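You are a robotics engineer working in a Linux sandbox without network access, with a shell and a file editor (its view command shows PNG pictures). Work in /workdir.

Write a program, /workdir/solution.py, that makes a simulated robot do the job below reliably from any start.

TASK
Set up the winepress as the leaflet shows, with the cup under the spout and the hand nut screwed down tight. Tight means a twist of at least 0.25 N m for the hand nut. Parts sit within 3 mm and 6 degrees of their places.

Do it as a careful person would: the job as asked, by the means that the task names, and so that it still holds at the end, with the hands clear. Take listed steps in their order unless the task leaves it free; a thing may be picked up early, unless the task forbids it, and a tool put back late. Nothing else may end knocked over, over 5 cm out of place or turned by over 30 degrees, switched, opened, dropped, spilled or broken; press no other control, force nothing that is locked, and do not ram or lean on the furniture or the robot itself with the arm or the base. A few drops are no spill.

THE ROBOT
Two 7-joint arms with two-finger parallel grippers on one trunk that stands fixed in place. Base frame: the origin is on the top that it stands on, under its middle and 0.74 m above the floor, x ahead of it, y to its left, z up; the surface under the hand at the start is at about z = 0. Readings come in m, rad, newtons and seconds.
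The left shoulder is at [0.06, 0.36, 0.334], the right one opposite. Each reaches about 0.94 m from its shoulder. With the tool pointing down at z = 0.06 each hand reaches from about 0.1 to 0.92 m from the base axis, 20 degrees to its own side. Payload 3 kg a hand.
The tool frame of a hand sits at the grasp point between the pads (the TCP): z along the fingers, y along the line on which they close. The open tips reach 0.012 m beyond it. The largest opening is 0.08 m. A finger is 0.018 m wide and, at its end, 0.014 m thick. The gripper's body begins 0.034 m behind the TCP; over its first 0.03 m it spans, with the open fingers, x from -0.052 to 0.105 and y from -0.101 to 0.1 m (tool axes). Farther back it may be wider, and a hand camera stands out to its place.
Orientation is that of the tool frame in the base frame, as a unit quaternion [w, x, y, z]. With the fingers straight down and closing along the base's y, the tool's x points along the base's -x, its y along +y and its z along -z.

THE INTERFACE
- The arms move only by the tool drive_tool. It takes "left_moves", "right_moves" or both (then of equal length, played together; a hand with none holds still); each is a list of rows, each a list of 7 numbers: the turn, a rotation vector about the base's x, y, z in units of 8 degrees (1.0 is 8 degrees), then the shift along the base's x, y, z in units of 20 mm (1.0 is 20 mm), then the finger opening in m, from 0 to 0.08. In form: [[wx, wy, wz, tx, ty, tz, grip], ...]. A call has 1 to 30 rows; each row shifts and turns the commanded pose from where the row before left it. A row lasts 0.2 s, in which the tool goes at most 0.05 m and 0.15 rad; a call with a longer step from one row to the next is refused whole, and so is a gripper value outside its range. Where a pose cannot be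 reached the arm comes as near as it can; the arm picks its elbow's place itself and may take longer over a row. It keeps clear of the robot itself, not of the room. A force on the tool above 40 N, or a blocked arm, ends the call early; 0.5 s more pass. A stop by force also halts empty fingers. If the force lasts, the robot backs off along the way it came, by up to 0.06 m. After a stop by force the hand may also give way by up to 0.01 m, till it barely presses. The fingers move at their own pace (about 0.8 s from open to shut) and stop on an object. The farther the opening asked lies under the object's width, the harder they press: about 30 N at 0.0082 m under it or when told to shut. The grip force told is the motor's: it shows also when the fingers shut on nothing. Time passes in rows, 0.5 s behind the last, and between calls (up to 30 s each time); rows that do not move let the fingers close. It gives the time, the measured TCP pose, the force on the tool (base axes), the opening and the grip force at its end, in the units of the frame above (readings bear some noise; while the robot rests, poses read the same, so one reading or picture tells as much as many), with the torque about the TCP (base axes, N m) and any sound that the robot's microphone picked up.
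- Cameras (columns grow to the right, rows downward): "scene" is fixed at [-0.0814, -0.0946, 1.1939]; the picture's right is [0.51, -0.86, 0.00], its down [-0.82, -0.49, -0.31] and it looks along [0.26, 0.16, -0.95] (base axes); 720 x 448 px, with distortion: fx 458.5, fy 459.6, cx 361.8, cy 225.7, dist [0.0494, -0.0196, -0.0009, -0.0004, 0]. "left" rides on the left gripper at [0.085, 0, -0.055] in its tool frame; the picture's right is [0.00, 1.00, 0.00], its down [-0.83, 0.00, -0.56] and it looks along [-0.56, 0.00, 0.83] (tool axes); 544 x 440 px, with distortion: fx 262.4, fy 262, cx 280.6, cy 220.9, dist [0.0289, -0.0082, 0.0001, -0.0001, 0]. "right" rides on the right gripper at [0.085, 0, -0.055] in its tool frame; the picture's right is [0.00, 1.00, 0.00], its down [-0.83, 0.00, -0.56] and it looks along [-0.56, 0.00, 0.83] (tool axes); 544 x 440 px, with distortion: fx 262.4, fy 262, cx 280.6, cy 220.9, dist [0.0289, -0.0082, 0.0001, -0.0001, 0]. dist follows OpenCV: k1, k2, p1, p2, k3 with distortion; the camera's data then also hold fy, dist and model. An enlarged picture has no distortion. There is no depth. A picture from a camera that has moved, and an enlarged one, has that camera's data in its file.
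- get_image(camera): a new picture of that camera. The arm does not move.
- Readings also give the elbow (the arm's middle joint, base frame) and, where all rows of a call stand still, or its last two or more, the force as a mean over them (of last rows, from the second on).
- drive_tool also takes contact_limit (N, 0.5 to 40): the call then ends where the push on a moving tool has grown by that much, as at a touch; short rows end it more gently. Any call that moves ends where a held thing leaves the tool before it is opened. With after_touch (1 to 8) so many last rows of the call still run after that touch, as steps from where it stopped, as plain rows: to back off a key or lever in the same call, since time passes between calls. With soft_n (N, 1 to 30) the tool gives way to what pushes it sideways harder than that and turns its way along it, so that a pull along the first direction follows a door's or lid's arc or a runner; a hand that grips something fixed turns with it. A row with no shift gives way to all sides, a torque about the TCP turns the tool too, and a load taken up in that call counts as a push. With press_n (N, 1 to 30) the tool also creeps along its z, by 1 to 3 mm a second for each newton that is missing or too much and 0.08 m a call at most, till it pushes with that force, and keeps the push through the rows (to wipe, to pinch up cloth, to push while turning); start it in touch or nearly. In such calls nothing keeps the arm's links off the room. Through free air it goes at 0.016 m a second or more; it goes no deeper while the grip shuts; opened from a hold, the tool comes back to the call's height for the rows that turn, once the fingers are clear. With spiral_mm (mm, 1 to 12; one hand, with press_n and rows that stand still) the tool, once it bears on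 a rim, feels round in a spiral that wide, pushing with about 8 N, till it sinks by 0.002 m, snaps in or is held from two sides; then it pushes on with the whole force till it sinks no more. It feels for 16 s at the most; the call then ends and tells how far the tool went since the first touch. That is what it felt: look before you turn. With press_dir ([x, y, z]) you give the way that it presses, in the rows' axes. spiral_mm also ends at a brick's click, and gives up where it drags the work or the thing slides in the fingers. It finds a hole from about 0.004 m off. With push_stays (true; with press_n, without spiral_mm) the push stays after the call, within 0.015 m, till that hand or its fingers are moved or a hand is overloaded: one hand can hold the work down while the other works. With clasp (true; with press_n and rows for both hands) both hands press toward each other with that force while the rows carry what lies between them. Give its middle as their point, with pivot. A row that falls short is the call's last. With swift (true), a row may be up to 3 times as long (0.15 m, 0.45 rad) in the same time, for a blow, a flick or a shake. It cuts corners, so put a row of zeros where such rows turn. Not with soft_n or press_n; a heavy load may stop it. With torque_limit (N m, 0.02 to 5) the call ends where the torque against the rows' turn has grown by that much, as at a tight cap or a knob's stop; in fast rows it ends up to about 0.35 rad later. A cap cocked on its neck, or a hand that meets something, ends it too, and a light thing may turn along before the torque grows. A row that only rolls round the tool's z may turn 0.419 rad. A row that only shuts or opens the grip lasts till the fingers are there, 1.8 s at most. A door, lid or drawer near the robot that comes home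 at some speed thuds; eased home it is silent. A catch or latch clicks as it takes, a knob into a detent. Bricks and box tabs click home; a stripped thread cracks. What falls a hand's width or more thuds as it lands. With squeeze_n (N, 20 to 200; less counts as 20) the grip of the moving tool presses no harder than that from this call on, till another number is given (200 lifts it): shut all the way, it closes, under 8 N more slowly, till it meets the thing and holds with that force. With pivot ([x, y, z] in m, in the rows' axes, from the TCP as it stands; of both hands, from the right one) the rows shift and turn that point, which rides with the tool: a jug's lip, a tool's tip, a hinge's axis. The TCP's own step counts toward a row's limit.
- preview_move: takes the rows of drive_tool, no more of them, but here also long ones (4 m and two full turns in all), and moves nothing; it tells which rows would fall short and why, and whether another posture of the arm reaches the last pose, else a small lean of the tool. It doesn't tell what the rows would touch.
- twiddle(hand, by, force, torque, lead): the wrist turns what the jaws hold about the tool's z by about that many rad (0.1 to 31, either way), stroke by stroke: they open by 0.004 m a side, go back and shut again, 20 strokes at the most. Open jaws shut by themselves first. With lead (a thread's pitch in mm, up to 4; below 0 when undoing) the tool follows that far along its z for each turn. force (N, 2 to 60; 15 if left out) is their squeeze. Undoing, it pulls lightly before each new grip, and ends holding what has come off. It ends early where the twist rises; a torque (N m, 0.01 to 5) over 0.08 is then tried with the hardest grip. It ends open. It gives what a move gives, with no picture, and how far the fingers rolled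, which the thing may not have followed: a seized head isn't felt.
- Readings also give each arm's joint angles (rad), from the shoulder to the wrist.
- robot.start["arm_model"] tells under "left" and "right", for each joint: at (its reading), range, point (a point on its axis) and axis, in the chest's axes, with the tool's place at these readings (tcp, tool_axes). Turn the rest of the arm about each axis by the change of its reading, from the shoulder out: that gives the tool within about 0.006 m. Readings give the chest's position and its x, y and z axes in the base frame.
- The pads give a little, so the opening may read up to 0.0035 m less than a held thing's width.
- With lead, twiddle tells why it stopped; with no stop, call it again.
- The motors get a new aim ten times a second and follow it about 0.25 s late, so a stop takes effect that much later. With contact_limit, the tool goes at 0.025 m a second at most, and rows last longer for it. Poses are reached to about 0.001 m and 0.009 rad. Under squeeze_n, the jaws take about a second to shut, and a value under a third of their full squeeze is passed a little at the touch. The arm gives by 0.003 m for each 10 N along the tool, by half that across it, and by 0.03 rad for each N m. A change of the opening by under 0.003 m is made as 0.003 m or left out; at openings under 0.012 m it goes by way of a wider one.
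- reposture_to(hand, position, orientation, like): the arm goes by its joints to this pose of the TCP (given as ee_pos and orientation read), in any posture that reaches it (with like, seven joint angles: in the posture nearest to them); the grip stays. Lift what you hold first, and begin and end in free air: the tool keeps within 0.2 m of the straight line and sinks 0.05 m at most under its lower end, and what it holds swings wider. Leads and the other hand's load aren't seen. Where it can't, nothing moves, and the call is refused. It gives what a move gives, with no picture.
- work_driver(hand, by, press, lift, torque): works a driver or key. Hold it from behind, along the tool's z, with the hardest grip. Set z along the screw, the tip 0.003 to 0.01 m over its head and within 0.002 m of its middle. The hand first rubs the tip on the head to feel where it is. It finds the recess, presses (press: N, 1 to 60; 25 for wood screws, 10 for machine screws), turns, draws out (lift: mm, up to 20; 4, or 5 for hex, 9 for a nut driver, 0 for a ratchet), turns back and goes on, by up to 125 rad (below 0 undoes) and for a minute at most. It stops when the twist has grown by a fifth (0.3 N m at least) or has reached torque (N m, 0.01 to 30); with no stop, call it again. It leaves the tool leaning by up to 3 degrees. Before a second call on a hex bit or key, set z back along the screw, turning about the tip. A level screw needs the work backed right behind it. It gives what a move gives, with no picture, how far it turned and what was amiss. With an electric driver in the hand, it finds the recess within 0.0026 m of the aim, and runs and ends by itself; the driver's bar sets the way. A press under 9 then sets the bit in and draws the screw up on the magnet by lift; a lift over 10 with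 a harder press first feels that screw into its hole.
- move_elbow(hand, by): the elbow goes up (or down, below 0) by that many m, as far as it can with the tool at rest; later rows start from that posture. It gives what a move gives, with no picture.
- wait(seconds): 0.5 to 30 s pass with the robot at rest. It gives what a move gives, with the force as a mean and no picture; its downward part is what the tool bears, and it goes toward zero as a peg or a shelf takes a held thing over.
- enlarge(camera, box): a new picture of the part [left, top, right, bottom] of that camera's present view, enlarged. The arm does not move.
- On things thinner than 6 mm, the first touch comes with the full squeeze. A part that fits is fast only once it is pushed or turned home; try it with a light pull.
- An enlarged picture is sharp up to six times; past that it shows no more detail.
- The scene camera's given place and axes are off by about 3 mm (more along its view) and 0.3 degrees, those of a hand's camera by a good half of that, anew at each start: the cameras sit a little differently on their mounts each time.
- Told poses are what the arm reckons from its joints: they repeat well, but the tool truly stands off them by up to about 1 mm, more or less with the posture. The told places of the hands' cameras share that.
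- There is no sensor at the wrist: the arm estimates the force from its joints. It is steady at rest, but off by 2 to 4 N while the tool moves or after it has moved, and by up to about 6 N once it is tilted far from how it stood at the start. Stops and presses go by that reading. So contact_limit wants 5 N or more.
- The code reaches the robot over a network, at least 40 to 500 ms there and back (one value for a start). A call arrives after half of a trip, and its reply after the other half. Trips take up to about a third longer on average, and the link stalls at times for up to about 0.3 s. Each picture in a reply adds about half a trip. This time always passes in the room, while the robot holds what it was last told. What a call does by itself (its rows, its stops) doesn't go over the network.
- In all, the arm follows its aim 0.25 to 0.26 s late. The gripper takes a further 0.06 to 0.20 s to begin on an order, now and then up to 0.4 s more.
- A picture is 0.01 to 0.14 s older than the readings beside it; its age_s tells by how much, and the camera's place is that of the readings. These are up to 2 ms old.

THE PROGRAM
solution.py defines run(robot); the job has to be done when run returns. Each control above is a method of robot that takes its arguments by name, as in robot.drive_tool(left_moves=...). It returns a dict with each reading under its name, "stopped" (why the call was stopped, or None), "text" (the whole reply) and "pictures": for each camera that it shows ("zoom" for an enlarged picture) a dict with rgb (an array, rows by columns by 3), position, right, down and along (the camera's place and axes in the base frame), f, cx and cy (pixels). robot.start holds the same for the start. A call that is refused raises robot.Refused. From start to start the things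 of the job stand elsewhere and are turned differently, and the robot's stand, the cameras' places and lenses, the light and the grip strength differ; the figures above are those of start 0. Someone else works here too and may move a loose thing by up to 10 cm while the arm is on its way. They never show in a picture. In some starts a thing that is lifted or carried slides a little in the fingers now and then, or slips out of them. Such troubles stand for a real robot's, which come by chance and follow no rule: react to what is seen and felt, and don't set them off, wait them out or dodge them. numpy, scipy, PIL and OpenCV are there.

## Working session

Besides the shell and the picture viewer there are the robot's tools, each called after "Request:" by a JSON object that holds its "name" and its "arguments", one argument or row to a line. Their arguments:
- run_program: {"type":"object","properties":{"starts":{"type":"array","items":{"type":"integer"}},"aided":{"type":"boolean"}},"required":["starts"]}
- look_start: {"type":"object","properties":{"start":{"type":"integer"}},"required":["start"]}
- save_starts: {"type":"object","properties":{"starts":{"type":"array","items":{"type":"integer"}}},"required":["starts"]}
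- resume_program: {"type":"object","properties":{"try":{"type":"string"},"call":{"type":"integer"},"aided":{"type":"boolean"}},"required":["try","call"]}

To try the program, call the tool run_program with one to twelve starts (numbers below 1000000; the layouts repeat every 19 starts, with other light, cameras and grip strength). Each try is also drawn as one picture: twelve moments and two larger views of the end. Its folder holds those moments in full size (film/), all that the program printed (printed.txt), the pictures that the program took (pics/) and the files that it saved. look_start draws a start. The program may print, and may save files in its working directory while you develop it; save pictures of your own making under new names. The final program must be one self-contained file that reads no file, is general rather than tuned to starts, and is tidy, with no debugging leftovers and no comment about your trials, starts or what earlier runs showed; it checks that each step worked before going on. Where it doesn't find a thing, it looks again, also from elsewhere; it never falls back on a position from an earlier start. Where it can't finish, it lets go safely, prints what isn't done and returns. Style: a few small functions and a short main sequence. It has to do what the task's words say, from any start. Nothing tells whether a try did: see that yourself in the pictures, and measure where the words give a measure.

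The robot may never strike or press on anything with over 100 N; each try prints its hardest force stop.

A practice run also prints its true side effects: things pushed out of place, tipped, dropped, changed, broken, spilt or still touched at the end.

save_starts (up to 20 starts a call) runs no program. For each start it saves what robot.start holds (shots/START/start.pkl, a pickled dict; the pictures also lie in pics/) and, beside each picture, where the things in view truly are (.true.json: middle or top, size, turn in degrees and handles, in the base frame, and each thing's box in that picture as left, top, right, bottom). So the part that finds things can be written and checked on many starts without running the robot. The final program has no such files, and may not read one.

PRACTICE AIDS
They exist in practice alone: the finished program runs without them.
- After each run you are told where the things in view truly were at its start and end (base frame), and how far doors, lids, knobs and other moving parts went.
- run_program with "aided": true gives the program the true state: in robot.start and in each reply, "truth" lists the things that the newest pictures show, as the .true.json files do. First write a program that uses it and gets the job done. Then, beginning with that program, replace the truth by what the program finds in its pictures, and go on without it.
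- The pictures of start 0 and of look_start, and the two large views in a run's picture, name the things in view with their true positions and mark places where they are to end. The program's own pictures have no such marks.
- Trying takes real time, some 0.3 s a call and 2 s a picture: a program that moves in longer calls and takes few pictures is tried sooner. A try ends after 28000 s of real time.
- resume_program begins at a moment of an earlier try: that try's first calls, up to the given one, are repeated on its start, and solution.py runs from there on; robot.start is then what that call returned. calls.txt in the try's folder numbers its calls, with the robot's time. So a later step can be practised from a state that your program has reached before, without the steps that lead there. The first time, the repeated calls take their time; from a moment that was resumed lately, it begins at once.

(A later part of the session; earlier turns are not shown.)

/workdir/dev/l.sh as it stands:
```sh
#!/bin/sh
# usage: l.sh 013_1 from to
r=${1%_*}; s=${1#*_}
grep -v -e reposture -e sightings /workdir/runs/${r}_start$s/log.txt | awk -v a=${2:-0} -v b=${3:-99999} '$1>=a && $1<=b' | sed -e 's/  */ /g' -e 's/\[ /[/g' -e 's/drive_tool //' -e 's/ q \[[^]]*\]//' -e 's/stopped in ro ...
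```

Request:
{"name": "run_program", "arguments": {
  "starts": [0,1,2,3,4,5,6,7],
  "aided": true
}}

```text
start 0: the program ran to its end; ended at 1068 s after 567 calls; force stops 0; side effects: none; picture: runs/015_start0/film.png
truly, at the start (base frame, m): half board middle [0.229, 0.327, 0.015], turned 161.0 degrees; notched block middle [0.237, -0.387, 0.013], turned 15.0 degrees; notched block middle [0.174, -0.176, 0.013], turned -133.0 degrees; half board middle [0.395, 0.409, 0.015], turned -84.0 degrees; notched block middle [0.186, -0.008, 0.013], turned -121.0 degrees; notched block middle [0.313, -0.257, 0.013], turned -47.0 degrees; pressure plate middle [0.501, 0.234, 0.011], turned -69.0 degrees; thick washer middle [0.505, 0.411, 0.012], turned -87.0 degrees; enamel cup middle [0.642, 0.068, 0.02], turned 127.0 degrees; hand nut middle [0.183, 0.176, 0.012], turned -128.0 degrees; peg rest middle [0.505, 0.411, 0.007], turned -87.0 degrees; leaflet middle [0.694, 0.404, 0.133], turned -86.0 degrees
truly, at the end (base frame, m): half board middle [0.429, 0.05, 0.155], turned -90.0 degrees; notched block middle [0.365, 0.05, 0.185], turned -90.0 degrees; notched block middle [0.395, 0.08, 0.167], turned 0.0 degrees; half board middle [0.361, 0.05, 0.155], turned 90.0 degrees; notched block middle [0.425, 0.05, 0.185], turned -90.0 degrees; notched block middle [0.395, 0.02, 0.167], turned 0.0 degrees; pressure plate middle [0.395, 0.05, 0.208], turned -162.0 degrees; thick washer middle [0.395, 0.05, 0.222], turned 101.0 degrees; enamel cup middle [0.395, -0.098, 0.032], turned 104.0 degrees; hand nut middle [0.18, 0.178, 0.012], turned -128.0 degrees; peg rest middle [0.505, 0.412, 0.007], turned -87.0 degrees
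washer: the washer is no longer where it was
hand nut: the fingers did not close on the hand nut
hand nut: the fingers did not close on the hand nut
hand nut: the fingers did not close on the hand nut
hand nut: the fingers did not close on the hand nut
hand nut: the fingers did not close on the hand nut
hand nut: the fingers did not close on the hand nut
hand nut: the fingers did not close on the hand nut
hand nut: the fingers did not close on the hand nut
hand nut: the fingers did not close on the hand nut
hand nut: the fingers did not close on the hand nut
hand nut: the fingers did not close on the hand nut
hand nut: the fingers did not close on the hand nut
Not done: too many tries

start 1: the program ran to its end; ended at 2736 s after 1565 calls; force stops 0; side effects: none; picture: runs/015_start1/film.png
truly, at the start (base frame, m): half board middle [0.182, 0.037, 0.015], turned -97.0 degrees; notched block middle [0.312, -0.408, 0.013], turned -162.0 degrees; notched block middle [0.214, -0.184, 0.013], turned -61.0 degrees; half board middle [0.33, 0.336, 0.015], turned 113.0 degrees; notched block middle [0.616, -0.059, 0.013], turned 24.0 degrees; notched block middle [0.629, -0.194, 0.013], turned -62.0 degrees; pressure plate middle [0.632, 0.037, 0.011], turned 178.0 degrees; thick washer middle [0.487, 0.253, 0.012], turned -73.0 degrees; enamel cup middle [0.524, -0.304, 0.02], turned 173.0 degrees; hand nut middle [0.142, 0.181, 0.012], turned 160.0 degrees; leaflet middle [0.696, 0.315, 0.133], turned -88.0 degrees; peg rest middle [0.487, 0.253, 0.007], turned -73.0 degrees
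truly, at the end (base frame, m): half board middle [0.361, 0.05, 0.155], turned 90.0 degrees; notched block middle [0.606, -0.064, 0.01], turned 70.0 degrees; notched block middle [0.395, 0.08, 0.167], turned -180.0 degrees; half board middle [0.429, 0.05, 0.155], turned -90.0 degrees; notched block middle [0.365, 0.05, 0.185], turned -90.0 degrees; notched block middle [0.396, 0.02, 0.167], turned 0.0 degrees; pressure plate middle [0.632, 0.037, 0.011], turned 178.0 degrees; thick washer middle [0.487, 0.253, 0.012], turned -73.0 degrees; enamel cup middle [0.395, -0.096, 0.032], turned -20.0 degrees; hand nut middle [0.142, 0.181, 0.012], turned 160.0 degrees
upper blocks: stopped (right hand): the held thing left the tool; the commanded pose is now the measured one
upper blocks: no block was found
upper blocks: no block was found
upper blocks: no block was found
upper blocks: no block was found
upper blocks: no block was found
upper blocks: no block was found
upper blocks: no block was found
upper blocks: no block was found
upper blocks: no block was found
upper blocks: no block was found
upper blocks: no block was found
upper blocks: no block was found
upper blocks: no block was found
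upper blocks: no block was found
Not done: too many tries

start 2: the program ran to its end; ended at 3371 s after 2042 calls; force stops 1, the hardest at 40 N; side effects: none; picture: runs/015_start2/film.png
truly, at the start (base frame, m): half board middle [0.151, 0.162, 0.015], turned 175.0 degrees; notched block middle [0.191, -0.348, 0.013], turned 151.0 degrees; notched block middle [0.4, -0.218, 0.013], turned 44.0 degrees; half board middle [0.355, 0.531, 0.015], turned 151.0 degrees; notched block middle [0.173, -0.167, 0.013], turned 111.0 degrees; notched block middle [0.487, -0.383, 0.013], turned 59.0 degrees; pressure plate middle [0.421, 0.252, 0.011], turned -156.0 degrees; thick washer middle [0.464, 0.417, 0.012], turned -97.0 degrees; enamel cup middle [0.627, -0.038, 0.02], turned -131.0 degrees; hand nut middle [0.377, 0.406, 0.012], turned -113.0 degrees; leaflet middle [0.668, 0.317, 0.133], turned -88.0 degrees; peg rest middle [0.464, 0.417, 0.007], turned -97.0 degrees
truly, at the end (base frame, m): half board middle [0.429, 0.048, 0.155], turned -90.0 degrees; notched block middle [0.365, 0.05, 0.185], turned -90.0 degrees; notched block middle [0.395, 0.079, 0.167], turned 179.0 degrees; half board middle [0.361, 0.05, 0.155], turned 90.0 degrees; notched block middle [0.394, 0.02, 0.167], turned -2.0 degrees; notched block middle [0.488, -0.186, 0.01], turned 39.0 degrees; pressure plate middle [0.421, 0.252, 0.011], turned -156.0 degrees; thick washer middle [0.464, 0.417, 0.012], turned -97.0 degrees; enamel cup middle [0.395, -0.096, 0.032], turned -112.0 degrees; hand nut middle [0.377, 0.406, 0.012], turned -113.0 degrees; peg rest middle [0.464, 0.417, 0.007], turned -97.0 degrees; leaflet middle [0.668, 0.317, 0.133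], turned -88.0 degrees
cup under the spout: the cup is no longer where it was
half boards: the half board does not show in the hand
lower blocks: stopped (right hand): the held thing left the tool; the commanded pose is now the measured one
upper blocks: the right hand stopped 40 mm short
upper blocks: no block was found
upper blocks: no block was found
upper blocks: no block was found
upper blocks: no block was found
upper blocks: no block was found
upper blocks: no block was found
upper blocks: no block was found
upper blocks: no block was found
upper blocks: no block was found
upper blocks: no block was found
upper blocks: no block was found
upper blocks: no block was found
upper blocks: no block was found
upper blocks: no block was found
upper blocks: no block was found
upper blocks: no block was found
Not done: too many tries

start 3: the program ran to its end; ended at 860 s after 566 calls; force stops 0; side effects: none; picture: runs/015_start3/film.png
truly, at the start (base frame, m): half board middle [0.362, 0.403, 0.015], turned -38.0 degrees; notched block middle [0.244, -0.389, 0.013], turned 38.0 degrees; notched block middle [0.301, -0.526, 0.013], turned -4.0 degrees; half board middle [0.611, -0.093, 0.015], turned -149.0 degrees; notched block middle [0.193, -0.097, 0.013], turned 151.0 degrees; notched block middle [0.375, -0.332, 0.013], turned -91.0 degrees; pressure plate middle [0.375, 0.184, 0.011], turned 64.0 degrees; thick washer middle [0.487, 0.186, 0.012], turned -70.0 degrees; enamel cup middle [0.231, -0.227, 0.02], turned -5.0 degrees; hand nut middle [0.244, 0.075, 0.012], turned -166.0 degrees; leaflet middle [0.67, 0.245, 0.133], turned -85.0 degrees; peg rest middle [0.487, 0.186, 0.007], turned -70.0 degrees
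truly, at the end (base frame, m): half board middle [0.43, -0.05, 0.155], turned -89.0 degrees; notched block middle [0.365, -0.05, 0.185], turned 90.0 degrees; notched block middle [0.395, -0.02, 0.167], turned 0.0 degrees; half board middle [0.36, -0.051, 0.155], turned 91.0 degrees; notched block middle [0.426, -0.05, 0.185], turned -90.0 degrees; pressure plate middle [0.395, -0.05, 0.208], turned 75.0 degrees; thick washer middle [0.396, -0.051, 0.222], turned -64.0 degrees; hand nut middle [0.245, 0.078, 0.012], turned -166.0 degrees; peg rest middle [0.487, 0.186, 0.007], turned -70.0 degrees; leaflet middle [0.67, 0.245, 0.133], turned -85.0 degrees
cup under the spout: the cup does not show in the hand
washer: the washer is no longer where it was
hand nut: the fingers did not close on the hand nut
hand nut: the fingers did not close on the hand nut
hand nut: the fingers did not close on the hand nut
hand nut: the fingers did not close on the hand nut
hand nut: the fingers did not close on the hand nut
hand nut: no free route for the left arm
hand nut: the fingers did not close on the hand nut
hand nut: the fingers did not close on the hand nut
hand nut: the fingers did not close on the hand nut
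hand nut: the fingers did not close on the hand nut
hand nut: the fingers did not close on the hand nut
hand nut: the fingers did not close on the hand nut
Not done: too many tries

start 4: the program ran to its end; ended at 699 s after 476 calls; force stops 0; side effects: none; picture: runs/015_start4/film.png
truly, at the start (base frame, m): notched block middle [0.217, 0.067, 0.013], turned -13.0 degrees; notched block middle [0.291, -0.279, 0.013], turned -92.0 degrees; half board middle [0.334, 0.548, 0.015], turned 125.0 degrees; notched block middle [0.336, -0.152, 0.013], turned -118.0 degrees; notched block middle [0.465, -0.23, 0.013], turned 108.0 degrees; pressure plate middle [0.582, 0.156, 0.011], turned -11.0 degrees; thick washer middle [0.495, 0.453, 0.012], turned -78.0 degrees; enamel cup middle [0.637, -0.15, 0.02], turned 122.0 degrees; hand nut middle [0.21, 0.442, 0.012], turned -143.0 degrees
truly, at the end (base frame, m): half board middle [0.43, 0.151, 0.155], turned -89.0 degrees; notched block middle [0.395, 0.12, 0.167], turned -180.0 degrees; notched block middle [0.425, 0.15, 0.185], turned 90.0 degrees; half board middle [0.36, 0.15, 0.155], turned 90.0 degrees; notched block middle [0.365, 0.15, 0.185], turned -90.0 degrees; notched block middle [0.395, 0.18, 0.167], turned 180.0 degrees; pressure plate middle [0.395, 0.15, 0.208], turned -8.0 degrees; thick washer middle [0.395, 0.15, 0.222], turned -95.0 degrees; enamel cup middle [0.396, 0.003, 0.032], turned -14.0 degrees; hand nut middle [0.211, 0.443, 0.012], turned -144.0 degrees; peg rest middle [0.495, 0.453, 0.007], turned -78.0 degrees; leaflet middle [0.683, 0.468, 0.133], turned -93.0 degrees
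washer: the washer is no longer where it was
hand nut: the fingers did not close on the hand nut
hand nut: the fingers did not close on the hand nut
hand nut: reposture_to was refused: it found no way there; nothing moved
hand nut: the fingers did not close on the hand nut
hand nut: the fingers did not close on the hand nut
hand nut: the fingers did not close on the hand nut
hand nut: the fingers did not close on the hand nut
hand nut: reposture_to was refused: it found no way there; nothing moved
hand nut: the fingers did not close on the hand nut
hand nut: the fingers did not close on the hand nut
hand nut: reposture_to was refused: it found no way there; nothing moved
hand nut: the fingers did not close on the hand nut
Not done: too many tries

start 5: the program ran to its end; ended at 808 s after 507 calls; force stops 0; side effects: none; picture: runs/015_start5/film.png
truly, at the start (base frame, m): half board middle [0.387, 0.395, 0.015], turned 150.0 degrees; notched block middle [0.129, 0.125, 0.013], turned -83.0 degrees; notched block middle [0.33, -0.341, 0.013], turned 66.0 degrees; half board middle [0.485, 0.222, 0.015], turned -165.0 degrees; notched block middle [0.074, -0.123, 0.013], turned -30.0 degrees; notched block middle [0.199, -0.23, 0.013], turned 54.0 degrees; pressure plate middle [0.418, -0.127, 0.011], turned 107.0 degrees; thick washer middle [0.584, 0.155, 0.012], turned -166.0 degrees; enamel cup middle [0.328, -0.219, 0.02], turned -168.0 degrees; hand nut middle [0.698, 0.278, 0.012], turned 22.0 degrees; leaflet middle [0.749, 0.083, 0.133], turned -137.0 degrees; peg rest middle [0.584, 0.155, 0.007], turned -166.0 degrees
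truly, at the end (base frame, m): half board middle [0.339, 0.015, 0.155], turned -135.0 degrees; notched block middle [0.336, 0.06, 0.167], turned -45.0 degrees; notched block middle [0.293, 0.017, 0.167], turned -45.0 degrees; half board middle [0.291, 0.063, 0.155], turned 45.0 degrees; notched block middle [0.336, 0.018, 0.185], turned -134.0 degrees; notched block middle [0.293, 0.06, 0.185], turned -135.0 degrees; pressure plate middle [0.315, 0.039, 0.208], turned 148.0 degrees; thick washer middle [0.314, 0.039, 0.222], turned 101.0 degrees; enamel cup middle [0.212, -0.068, 0.032], turned 130.0 degrees; hand nut middle [0.623, 0.345, 0.012], turned 23.0 degrees; peg rest middle [0.584, 0.155, 0.007], turned -166.0 degrees; leaflet middle [0.749, 0.083, 0.133], turned -137.0 degrees
washer: the washer is no longer where it was
hand nut: the fingers did not close on the hand nut
hand nut: the fingers did not close on the hand nut
hand nut: the fingers did not close on the hand nut
hand nut: the fingers did not close on the hand nut
hand nut: the fingers did not close on the hand nut
hand nut: the fingers did not close on the hand nut
hand nut: the fingers did not close on the hand nut
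hand nut: the fingers did not close on the hand nut
hand nut: the fingers did not close on the hand nut
hand nut: the fingers did not close on the hand nut
hand nut: the fingers did not close on the hand nut
hand nut: the fingers did not close on the hand nut
Not done: too many tries

start 6: the program ran to its end; ended at 255 s after 152 calls; force stops 1, the hardest at 43 N; side effects: gp board0 is still touched; picture: runs/015_start6/film.png
truly, at the start (base frame, m): half board middle [0.195, 0.288, 0.015], turned -73.0 degrees; notched block middle [0.177, -0.029, 0.013], turned -114.0 degrees; notched block middle [0.2, -0.203, 0.013], turned 167.0 degrees; half board middle [0.361, 0.28, 0.015], turned -69.0 degrees; notched block middle [0.557, -0.009, 0.013], turned -97.0 degrees; notched block middle [0.532, -0.279, 0.013], turned -135.0 degrees; pressure plate middle [0.528, 0.245, 0.011], turned -90.0 degrees; thick washer middle [0.548, 0.335, 0.012], turned -90.0 degrees; enamel cup middle [0.619, -0.161, 0.02], turned -20.0 degrees; hand nut middle [0.374, 0.528, 0.012], turned 58.0 degrees; leaflet middle [0.707, 0.319, 0.133], turned -91.0 degrees
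truly, at the end (base frame, m): half board middle [0.198, 0.288, 0.072], turned -76.0 degrees; notched block middle [0.177, -0.029, 0.013], turned -114.0 degrees; notched block middle [0.2, -0.203, 0.013], turned 167.0 degrees; half board middle [0.361, 0.05, 0.155], turned 90.0 degrees; notched block middle [0.557, -0.009, 0.013], turned -97.0 degrees; notched block middle [0.532, -0.279, 0.013], turned -135.0 degrees; pressure plate middle [0.528, 0.245, 0.011], turned -90.0 degrees; thick washer middle [0.548, 0.335, 0.012], turned -90.0 degrees; enamel cup middle [0.395, -0.097, 0.032], turned 172.0 degrees; hand nut middle [0.374, 0.528, 0.012], turned 58.0 degrees; peg rest middle [0.548, 0.335, 0.007], turned -90.0 degrees
half boards: the right hand stopped 18 mm short
half boards: no room to put the half board down
half boards: no room to put the half board down
half boards: no room to put the half board down
half boards: no room to put the half board down
half boards: no room to put the half board down
half boards: no room to put the half board down
half boards: no room to put the half board down
half boards: no room to put the half board down
half boards: no room to put the half board down
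half boards: no room to put the half board down
half boards: no room to put the half board down
half boards: no room to put the half board down
half boards: no room to put the half board down
half boards: no room to put the half board down
half boards: no room to put the half board down
Not done: too many tries

start 7: the program ran to its end; ended at 798 s after 538 calls; force stops 0; side effects: none; picture: runs/015_start7/film.png
truly, at the start (base frame, m): half board middle [0.302, 0.367, 0.015], turned 97.0 degrees; notched block middle [0.234, 0.004, 0.013], turned 94.0 degrees; half board middle [0.397, 0.388, 0.015], turned -85.0 degrees; notched block middle [0.606, 0.018, 0.013], turned -151.0 degrees; notched block middle [0.372, -0.178, 0.013], turned 32.0 degrees; pressure plate middle [0.618, 0.191, 0.011], turned 103.0 degrees; thick washer middle [0.492, 0.406, 0.012], turned -64.0 degrees; enamel cup middle [0.541, -0.166, 0.02], turned 113.0 degrees; hand nut middle [0.387, 0.532, 0.012], turned -142.0 degrees; leaflet middle [0.672, 0.493, 0.133], turned -86.0 degrees; peg rest middle [0.492, 0.406, 0.007], turned -64.0 degrees
truly, at the end (base frame, m): half board middle [0.431, 0.15, 0.155], turned -90.0 degrees; notched block middle [0.425, 0.15, 0.185], turned 90.0 degrees; notched block middle [0.365, 0.15, 0.185], turned 90.0 degrees; half board middle [0.361, 0.15, 0.155], turned 90.0 degrees; notched block middle [0.395, 0.18, 0.167], turned -180.0 degrees; notched block middle [0.395, 0.12, 0.167], turned -180.0 degrees; pressure plate middle [0.395, 0.149, 0.208], turned 120.0 degrees; thick washer middle [0.395, 0.15, 0.222], turned 115.0 degrees; enamel cup middle [0.395, 0.003, 0.032], turned 9.0 degrees; hand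 nut middle [0.385, 0.533, 0.012], turned -142.0 degrees; peg rest middle [0.491, 0.406, 0.007], turned -64.0 degrees; leaflet middle [0.672, 0.493, 0.133], turned -86.0 degrees
half boards: no free route for the left arm
washer: the washer is no longer where it was
hand nut: the fingers did not close on the hand nut
hand nut: the fingers did not close on the hand nut
hand nut: the fingers did not close on the hand nut
hand nut: the fingers did not close on the hand nut
hand nut: the fingers did not close on the hand nut
hand nut: the fingers did not close on the hand nut
hand nut: the fingers did not close on the hand nut
hand nut: the fingers did not close on the hand nut
hand nut: the fingers did not close on the hand nut
hand nut: the fingers did not close on the hand nut
hand nut: the fingers did not close on the hand nut
hand nut: the fingers did not close on the hand nut
Not done: too many tries
```

```bash
cd /workdir; export OMP_NUM_THREADS=1 OPENBLAS_NUM_THREADS=1; cat my/t13.txt; n=$(grep -n "do_step washer" runs/015_start7/log.txt | head -1 | awk '{print $2}'); echo $n; dev/l.sh 015_7 $n $((n+62)) 190 | grep -v "fit load" | head -70
```

```text
0  7
1  7
2  7
3 half b(0.61,-0.09,-149)2.0 10
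4 hand n(0.21,0.44,-143)1.4 10
5  20
6 half b(0.19,0.29,-73)1.9 16
7 half b(0.30,0.37,97)1.8 12
8 half b(0.23,0.25,137)2.0 lower (0.11,-0.14,76)1.8 upper (0.11,-0.14,76)1.8 35
9  16
10  14
11  9
12 half b(0.18,0.27,173)1.1 11
13 half b(0.15,0.14,-76)2.0 lower (0.12,-0.02,-154)1.4 13
14  9
15  7
16 half b(0.10,0.19,-164)2.0 11
17  8
18  7
318
318 fit check_seat PLATE 0.81 [394. 151.4 197.7 -0.1 -0.1 -29.7] moved [-0.3 -0.3 0. ] truth-est [1. -2.4 -0.2] yaw 120.0 tilt 0
318 > do_step washer
318 > fetch washer
318 > pick left 2.00
319 . l 1x[0 0 0] g60 [418.5 136.6 283.8 -179.8 -22.5 149.8] w59.9 F [-1.3 0.2 0.5] 
324 fit pick WASHER 0.45 [492.4 410.8 0. 0. -0. 47.9] moved [-0.3 -0.1 -0. ] truth-est [-0.4 -4.8 8.5] yaw -64.0 tilt 0
324 ! pick the washer is no longer where it was
324 ! fetch the washer is no longer where it was
324 > recover
327 > scan left
329 fit scan WASHER 1.00 [491.1 407.6 8. -0. 0. -7. ] moved [0.5 0.6 0. ] truth-est [0.9 -1.6 0.5] yaw -64.0 tilt 0
329 > fetch washer
329 > pick left 2.00
330 . l 1x[0 0 0] g60 [530.1 410.8 407.2 -180. -34. -179.7] w59.9 F [-0.4 0.4 2.1] 
334 fit pick WASHER 0.99 [490.2 407.1 7.9 0. 0. 70.6] moved [0.6 -0.5 -0.2] truth-est [1.8 -1.1 0.6] yaw -64.0 tilt 0
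335 . l 2x[-0.36 -1.54 -25.85] g60 [490.1 407.1 65.3 179.8 0.1 -109. ] w59.9 F [-0.7 1.2 1.8] 
336 . l 3x[0.18 -0.08 -44.45] g60 [489.9 407.4 21.4 -179.9 -0.3 -109.5] w59.9 F [-0.8 0.6 2.3] 
337 . l 1x[0 0 0] g0 [489.8 407.4 21.6 -179.8 -0.2 -109.5] w34.0 F [-0.8 1. 3. ] 
338 . l 3x[0.46 -0.29 59.26] g0 [490.6 407.1 80.6 179.8 0.1 -109.5] w34.0 F [-0.2 -0.2 1.8] 
339 load [-0.3 0.4 13.8 -179.3 0.2 180. ] truth-est [1.7 -1.5 0.6] yaw -64.0 tilt 1
339 > place washer left 1.98
343 load [-0.3 0.4 13.8 -179.3 0.2 179.9] truth-est [0.7 -1.4 0.2] yaw 116.0 tilt 0
344 . l 2x[0.58 -0.69 -32.3 ] g0 [393.4 151.7 267.1 -179.4 -0.2 69.9] w34.0 F [-0.9 -0.8 0.9] 
345 load [-0.3 0.4 13.8 -179.3 0.2 179.9] truth-est [0.3 -1.4 0. ] yaw 115.0 tilt 0
346 fit press PRESS 0.81 [394.4 151.2 -0.6 -0. -0. -89.9] moved [0.5 0.6 -0.6] 
347 . l 1x[0.9 -0.02 -0.89] g0 [395.1 151.3 265.8 -179.4 -0.2 70. ] w34.0 F [-1.4 0.4 1.2] 
348 load [-0.3 0.4 13.8 -179.3 0.2 179.9] truth-est [-0.2 -1.3 0.4] yaw 115.0 tilt 0
349 fit press PRESS 0.80 [394.6 151.4 -0.7 -0. -0. -89.9] moved [0.7 0.8 -0.6] 
350 . l 2x[-0.53 0.2 -35.74] g0 [394.5 151.3 232. -179.1 0.2 70. ] w34.0 F [-1.9 -0.1 2. ] STOP touch
351 . l 1x[0.06 0.4 -1.84] g0 [394.4 151.5 232.1 -179.1 -0.4 70. ] w34.0 F [-2.8 1. 6.9] 
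352 . l 1x[0 0 0] g46 [394.4 151.5 232.1 -179.1 -0.4 70. ] w46.2 F [-1. -0.2 0.8] 
353 . l 4x[0.85 -0.86 69.99] g46 [394.8 151.4 300.2 -179.1 -0.4 70. ] w46.2 F [-0.4 0.1 1.8] 
354 fit press PRESS 0.82 [394.5 151.2 -0.7 -0. -0. -89.9] moved [0.6 0.6 -0.6] 
355 fit check_seat WASHER 0.98 [394.4 151.1 218.6 -0. -0.3 -109.8] moved [-0.2 0.6 0.3] truth-est [0.6 -1.2 -0.1] yaw 115.0 tilt 0
355 > do_step hand nut
355 > fetch hand nut
355 > pick left 1.98
356 . l 1x[0 0 0] g74 [394.6 151.3 299.5 -179. -0.4 69.9] w74.1 F [-0.4 0.3 1.7] 
359 fit pick NUT 0.94 [385.8 534. 0. 0. -0. -22.1] moved [-0.1 0.3 0. ] truth-est [1.2 -2. -0. ] yaw -142.0 tilt 0
360 . l 2x[-8.51 -2.14 -23.74] g74 [404.7 536.8 61.2 179.8 -22.2 -172. ] w74.1 F [-1. -0.1 1. ] 
361 . l 3x[-17. -2.46 -41.68] g74 [386.8 534.4 19.5 -179.6 -21.9 -172.2] w74.1 F [-0.5 -0.3 0.5] 
362 . l 1x[0 0 0] g0 [387. 534.7 19.5 -179.9 -21.6 -172.2] w56.6 F [0. 0.3 0.5] 
363 . l 1x[0 0 0] g74 [386.9 534.6 19.5 -179.9 -21.6 -172.2] w73.5 F [0. 0.2 0.4] 
363 ! pick the fingers did not close on the hand nut
363 ! fetch the fingers did not close on the hand nut
363 > recover
364 . l 3x[17.8 2.2 41.71] g74 [405.3 536.8 61.5 180. -22.1 -172.1] w73.5 F [-0.1 -0.2 1. ] 
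365 . l 2x[7.59 1.99 23.5 ] g74 [412.9 538.5 85.3 -180. -22.1 -171.7] w73.5 F [-1. -0.1 0.7] 
367 > scan left
369 fit scan NUT 0.99 [386.3 534.7 0. -0. 0. 37.9] moved [0.2 0.7 0. ] truth-est [0.7 -1.7 -0. ] yaw -142.0 tilt 0
369 > fetch hand nut
369 > pick left 1.96
370 . l 1x[0 0 0] g74 [421.1 547.6 407.9 -179.9 -33.9 -160. ] w73.5 F [0.7 -0.3 1.5] 
374 fit pick NUT 0.93 [385.6 534.1 -0. 0. -0. 37.8] moved [0.8 -0.7 -0.1] truth-est [1.4 -1.1 0. ] yaw -142.0 tilt 0
375 . l 2x[-3.33 -10.46 -23.75] g74 [392.6 550.8 60.7 179.9 -21.8 -112.1] w73.5 F [-0.1 -0.4 2. ] 
376 . l 3x[-6.28 -14.96 -41.19] g74 [386.5 536.3 20.2 180. -21.7 -112. ] w73.5 F [-0.7 0.2 1.2] 
377 . l 1x[0 0 0] g0 [386.3 536.2 19.7 180. -21.7 -112.1] w56.6 F [-0.4 0.2 1.3] 
378 . l 1x[0 0 0] g74 [386.3 536.2 19.7 180. -21.7 -112.1] w73.5 F [-0.3 0.3 1.2] 
378 ! pick the fingers did not close on the hand nut
378 ! fetch the fingers did not close on the hand nut
378 > recover
379 . l 3x[6.3 14.6 41. ] g74 [392. 550.9 61.1 180. -21.7 -112.1] w73.5 F [-0.5 -1.2 1.4] 
380 . l 2x[4. 11. 23.89] g74 [396.3 562.4 85.8 -179.7 -22.3 -112.1] w73.5 F [-0.2 0.1 0.4] 
```

```bash
cd /workdir; for s in 0 1 2 3 4 5 6 7; do echo "== $s"; grep -n " ! " runs/015_start$s/log.txt | grep -v "fetch\|no block\|no room\|close on the hand nut\|washer is no" | sed 's/  */ /g' | cut -c1-150 | head; done; n=$(grep "held thing left" runs/015_start1/log.txt | head -1 | awk '{print $1}'); grep -v "fit look_at_load" runs/015_start1/log.txt | awk -v a=$((n-12)) -v b=$((n+6)) '$1>=a && $1<=b' | sed 's/  */ /g' | cut -c1-230
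```

```text
== 0
748: 567 1067.3 ! do_step too many tries
== 1
347: 263 432.4 ! place stopped (right hand): the held thing left the tool; the commanded pose is now the measured one
1441:1565 2735.2 ! do_step too many tries
== 2
61: 60 90.9 ! pick the cup is no longer where it was
177: 138 210.0 ! look_at_load the half board does not show in the hand
178: 138 210.0 ! pick the half board does not show in the hand
254: 187 286.2 ! place stopped (right hand): the held thing left the tool; the commanded pose is now the measured one
581: 529 854.4 ! pick the right hand stopped 40 mm short
1878:2042 3367.7 ! do_step too many tries
== 3
81: 69 101.7 ! look_at_load the cup does not show in the hand
82: 69 101.7 ! place the cup does not show in the hand
622: 452 679.2 ! pick no free route for the left arm
758: 566 859.9 ! do_step too many tries
== 4
517: 355 502.3 ! pick reposture_to was refused: it found no way there; nothing moved
605: 425 617.6 ! pick reposture_to was refused: it found no way there; nothing moved
652: 460 675.6 ! pick reposture_to was refused: it found no way there; nothing moved
672: 473 698.6 ! do_step too many tries
== 5
698: 507 807.4 ! do_step too many tries
== 6
170: 135 233.8 ! pick the right hand stopped 18 mm short
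331: 152 235.3 ! do_step too many tries
== 7
172: 135 195.2 ! pick no free route for the left arm
718: 538 798.4 ! do_step too many tries
 251 411.7 fit check_seat BLOCK 0.93 [365.8 49.6 171.1 -0. 0. 90.1] moved [-0.2 0.4 -0.5] truth-est [-0.8 0.4 0.9] yaw -90.0 tilt 0
 251 411.7 > fetch upper blocks
 251 411.7 > pick right 1.96
 252 413.9 . r drive_tool 1x[0 0 0] g44 [ 365.5 105.6 260.1 -179.7 -20. -90.2] w44.4 F [-1.1 0.2 -1. ] q [ 0.95 0.27 0.1 1.86 -0.21 1.32 -0.43] 
 253 415.1 . r reposture_to [ 364.3 107. 360.2 -179.6 -19.9 -90.1] w44.4 F [-1.1 0.2 -2.1] q [ 0.95 0.2 0.12 1.7 -0.19 1.55 -0.47] 
 254 417.8 . r reposture_to [ 386.3 -383.7 75. 179.9 -45. -161.8] w44.4 F [-1.8 0.7 0.2] q [-0.07 0.33 0.1 2.42 -0.25 1.18 -0.09] 
 256 419.0 fit pick BLOCK 0.96 [ 312.1 -408.3 -0.2 0. -0. 18.2] moved [-0.1 -0.4 -0.1] truth-est [-0.1 0.3 0.2] yaw -162.0 tilt 0
 257 421.1 . r drive_tool 2x[-17.49 -5.77 -18.05] g44 [ 369.3 -389.3 57.1 180. -45. -161.7] w44.4 F [-0.8 -0.2 0.5] q [-0.08 0.35 0.09 2.47 -0.27 1.11 -0.08] 
 258 423.6 . r drive_tool 3x[-30.11 -10.03 -31.48] g44 [ 339.2 -398.5 26.6 -179.9 -45. -161.8] w44.4 F [-2.4 -1.2 2.2] q [-0.09 0.4 0.06 2.54 -0.31 0.99 -0.06] 
 259 425.3 . r drive_tool 1x[0 0 0] g0 [ 339.4 -398.4 26.7 -179.9 -45. -161.8] w19.4 F [-2.3 -1.2 2.1] q [-0.09 0.4 0.06 2.54 -0.31 0.99 -0.06] 
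 260 428.4 . r drive_tool 3x[-0.21 -0.93 58.92] g0 [ 338.8 -399.3 84.6 180. -45. -161.7] w19.4 F [-2.1 0.8 0.5] q [-0.09 0.21 0.08 2.58 -0.27 1.12 -0.11] 
 261 428.4 load [ 1.7 -0.5 39.6 179.7 44.9 179.6] truth-est [0.8 1. 0.3] yaw -161.0 tilt 0
 261 428.4 > place upper blocks right 1.64
 262 430.9 . r reposture_to [ 504.8 -360.4 363.8 177.6 -2.4 -134. ] w19.4 F [-1. -1.7 -1. ] q [ 0.01 -0.3 -0.01 2.3 -0.01 1.2 -0.8 ] 
 263 432.4 . r reposture_to [ 524.9 -283.4 358.4 178. -10.1 -124.8] w0.0 F [-0.5 -1.2 0.7] q [ 0.15 -0.16 0.05 2.16 -0.09 1.3 -0.73] STOP stopped (right hand): the held thing left the tool; the commanded pose is now the measured h
 263 432.4 ! place stopped (right hand): the held thing left the tool; the commanded pose is now the measured one
 263 432.4 > recover
 264 434.5 . r reposture_to [ 563.3 -283.9 406.6 179.9 -33.9 179.9] w0.0 F [-1. -1.1 2. ] q [0.11 0.25 0.01 1.52 0.07 1.97 0.13] 
 265 435.7 > scan right
 267 435.7 fit scan BLOCK 0.32 [604.4 -63.7 0. 0. -0. 69.4] moved [-1. 0. 0.] truth-est [ 1.6 -0.3 -3. ] yaw 70.0 tilt 90
 268 440.0 . r reposture_to [ 194.3 -402. 795.5 -167.9 11.5 -150.3] w0.0 F [ 0.7 2.1 -0.5] q [-0.31 -0.8 0. 1.45 0.01 2.2 -0.81] 
 269 442.2 . l reposture_to [ 396.2 266.7 406.8 -179.8 -33.9 159.7] w25.2 F [0.4 0.1 0.7] q [ 0.27 -0.26 0.02 2.12 -0.03 1.87 -0.07] 
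```

```bash
cd /workdir; cat > dev/ll.sh <<'E'
#!/bin/sh
# usage: ll.sh 015_1 from to [width]   (with repostures)
r=${1%_*}; s=${1#*_}
grep -v -e sightings -e "fit look_at_load" /workdir/runs/${r}_start$s/log.txt | awk -v a=${2:-0} -v b=${3:-99999} '$1>=a && $1<=b' | sed -e 's/  */ /g' -e 's/\[ /[/g' -e 's/drive_tool //' -e 's/ F \[[^]]*\]//' -e 's/stopped in row .* hand): the force on the tool changed.*/touch/' -e 's/look_at_//' | sed 's/^ //' | cut -c1-${4:-200}
E
chmod +x dev/ll.sh; n=$(grep "held thing left" runs/015_start2/log.txt | head -1 | awk '{print $1}'); dev/ll.sh 015_2 $((n-10)) $((n+12))
```

```text
126 192.7 . l reposture_to [465.4 246.3 572.4 174.5 -10.2 126.8] w18.5 q [0.27 -0.32 0.08 1.78 -0.16 1.77 -0.62] stops so far: 1, the hardest at 40 N
127 194.5 . l reposture_to [195.2 401. 795.7 167.9 11.7 150.1] w18.5 q [-0.31 -0.8 0. 1.45 0.01 2.2 -0.81] stops so far: 1, the hardest at 40 N
128 196.7 . r reposture_to [185.7 -294.8 795.8 -178.9 16.9 -150. ] w38.1 q [0.46 -0.8 0.01 1.45 0. 2.2 -0.06] stops so far: 1, the hardest at 40 N
129 198.4 . r reposture_to [345.4 57.9 531.3 160.3 -7.7 -150.7] w38.1 q [0.83 -0.17 -0.01 1.78 0.37 1.55 0.33] stops so far: 1, the hardest at 40 N
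130 200.2 . r reposture_to [201. 156. 90.4 179.7 -30.1 175.3] w38.1 q [1.23 0.45 -0.04 2.12 0.71 0.87 0.72] stops so far: 1, the hardest at 40 N
132 201.3 fit pick HALF_BOARD 0.90 [154.3 195.5 -0.4 0. 0. 175.3] moved [0.7 0.4 -0.3] truth-est [-0.5 0.9 0.4] yaw 175.0 tilt 0
133 203.2 . r 2x[-13.51 3.19 -22.63] g38 [187.4 159. 67.4 -179.7 -29.9 175.1] w38.1 q [1.24 0.5 -0.02 2.11 0.73 0.82 0.72] stops so far: 1, the hardest at 40 N
134 205.5 . r 3x[-21.93 1.91 -38.1 ] g38 [165.3 161.3 29.7 -179.7 -29.9 175.1] w38.1 q [1.25 0.58 0.02 2.11 0.78 0.74 0.69] stops so far: 1, the hardest at 40 N
135 206.7 . r 1x[0 0 0] g0 [165.7 161.4 29.7 179.9 -30. 175.7] w13.4 q [1.24 0.58 0.03 2.11 0.78 0.74 0.68] stops so far: 1, the hardest at 40 N
136 208.1 . r 3x[-0.23 -0.49 59.6 ] g0 [165.9 161.1 56. 179.8 -29.9 175.7] w0.0 q [1.24 0.52 0.02 2.13 0.75 0.78 0.71] STOP stopped in row 2 (right hand): the held thing left the tool; the commanded p
137 210.0 . r 2x[-0.43 -0.19 33.3 ] g0 [165.1 161.1 89.2 179.9 -30. 175.7] w0.0 q [1.25 0.44 0.01 2.15 0.72 0.82 0.76] stops so far: 1, the hardest at 40 N
138 210.0 ! load the half board does not show in the hand
138 210.0 ! pick the half board does not show in the hand
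138 210.0 ! fetch the half board does not show in the hand
138 210.0 > recover
139 213.5 . r reposture_to [474.6 -66.1 528.5 159.4 0.5 -152.8] w0.0 q [0.47 -0.18 0.01 1.8 0.36 1.51 -0.02] stops so far: 1, the hardest at 40 N
140 216.3 . r reposture_to [195.3 -401.4 795.4 -167.8 11.6 -150. ] w0.0 q [-0.31 -0.8 0. 1.45 0.01 2.2 -0.81] stops so far: 1, the hardest at 40 N
141 219.0 . l reposture_to [304.2 261. 618.1 -176.2 -7.6 135.5] w18.5 q [0.38 -0.66 -0. 1.91 0.01 2.05 -0.39] stops so far: 1, the hardest at 40 N
142 220.9 . l reposture_to [184.2 128.5 407.1 -179.9 -34. 119.7] w18.5 q [1.08 -0.52 -0.01 2.36 0.01 1.9 0.02] stops so far: 1, the hardest at 40 N
143 221.9 > scan left
145 221.9 fit scan HALF_BOARD 0.93 [155.9 192.6 -0.1 0. 0. 175.7] moved [0.2 -0.1 -0.1] truth-est [-0.3 2.8 0.1] yaw 176.0 tilt 0
145 221.9 > fetch half boards
145 221.9 > pick left 0.94
146 226.2 . l 1x[0 0 0] g38 [183.7 127.2 407.3 -179.8 -33.8 119.7] w38.4 q [1.07 -0.53 -0.01 2.36 0.01 1.9 0.02] stops so far: 1, the hardest at 40 N
147 227.8 . l reposture_to [200. 97.9 231.4 -175.8 -32.3 142.1] w38.4 q [0.74 -0.3 0.2 2.63 0.27 1.34 0.14] stops so far: 1, the hardest at 40 N
148 229.3 . l reposture_to [202. 156.1 90.4 179.8 -30.1 175.6] w38.4 q [0.4 -0.07 0.42 2.91 0.54 0.79 0.26] stops so far: 1, the hardest at 40 N
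```

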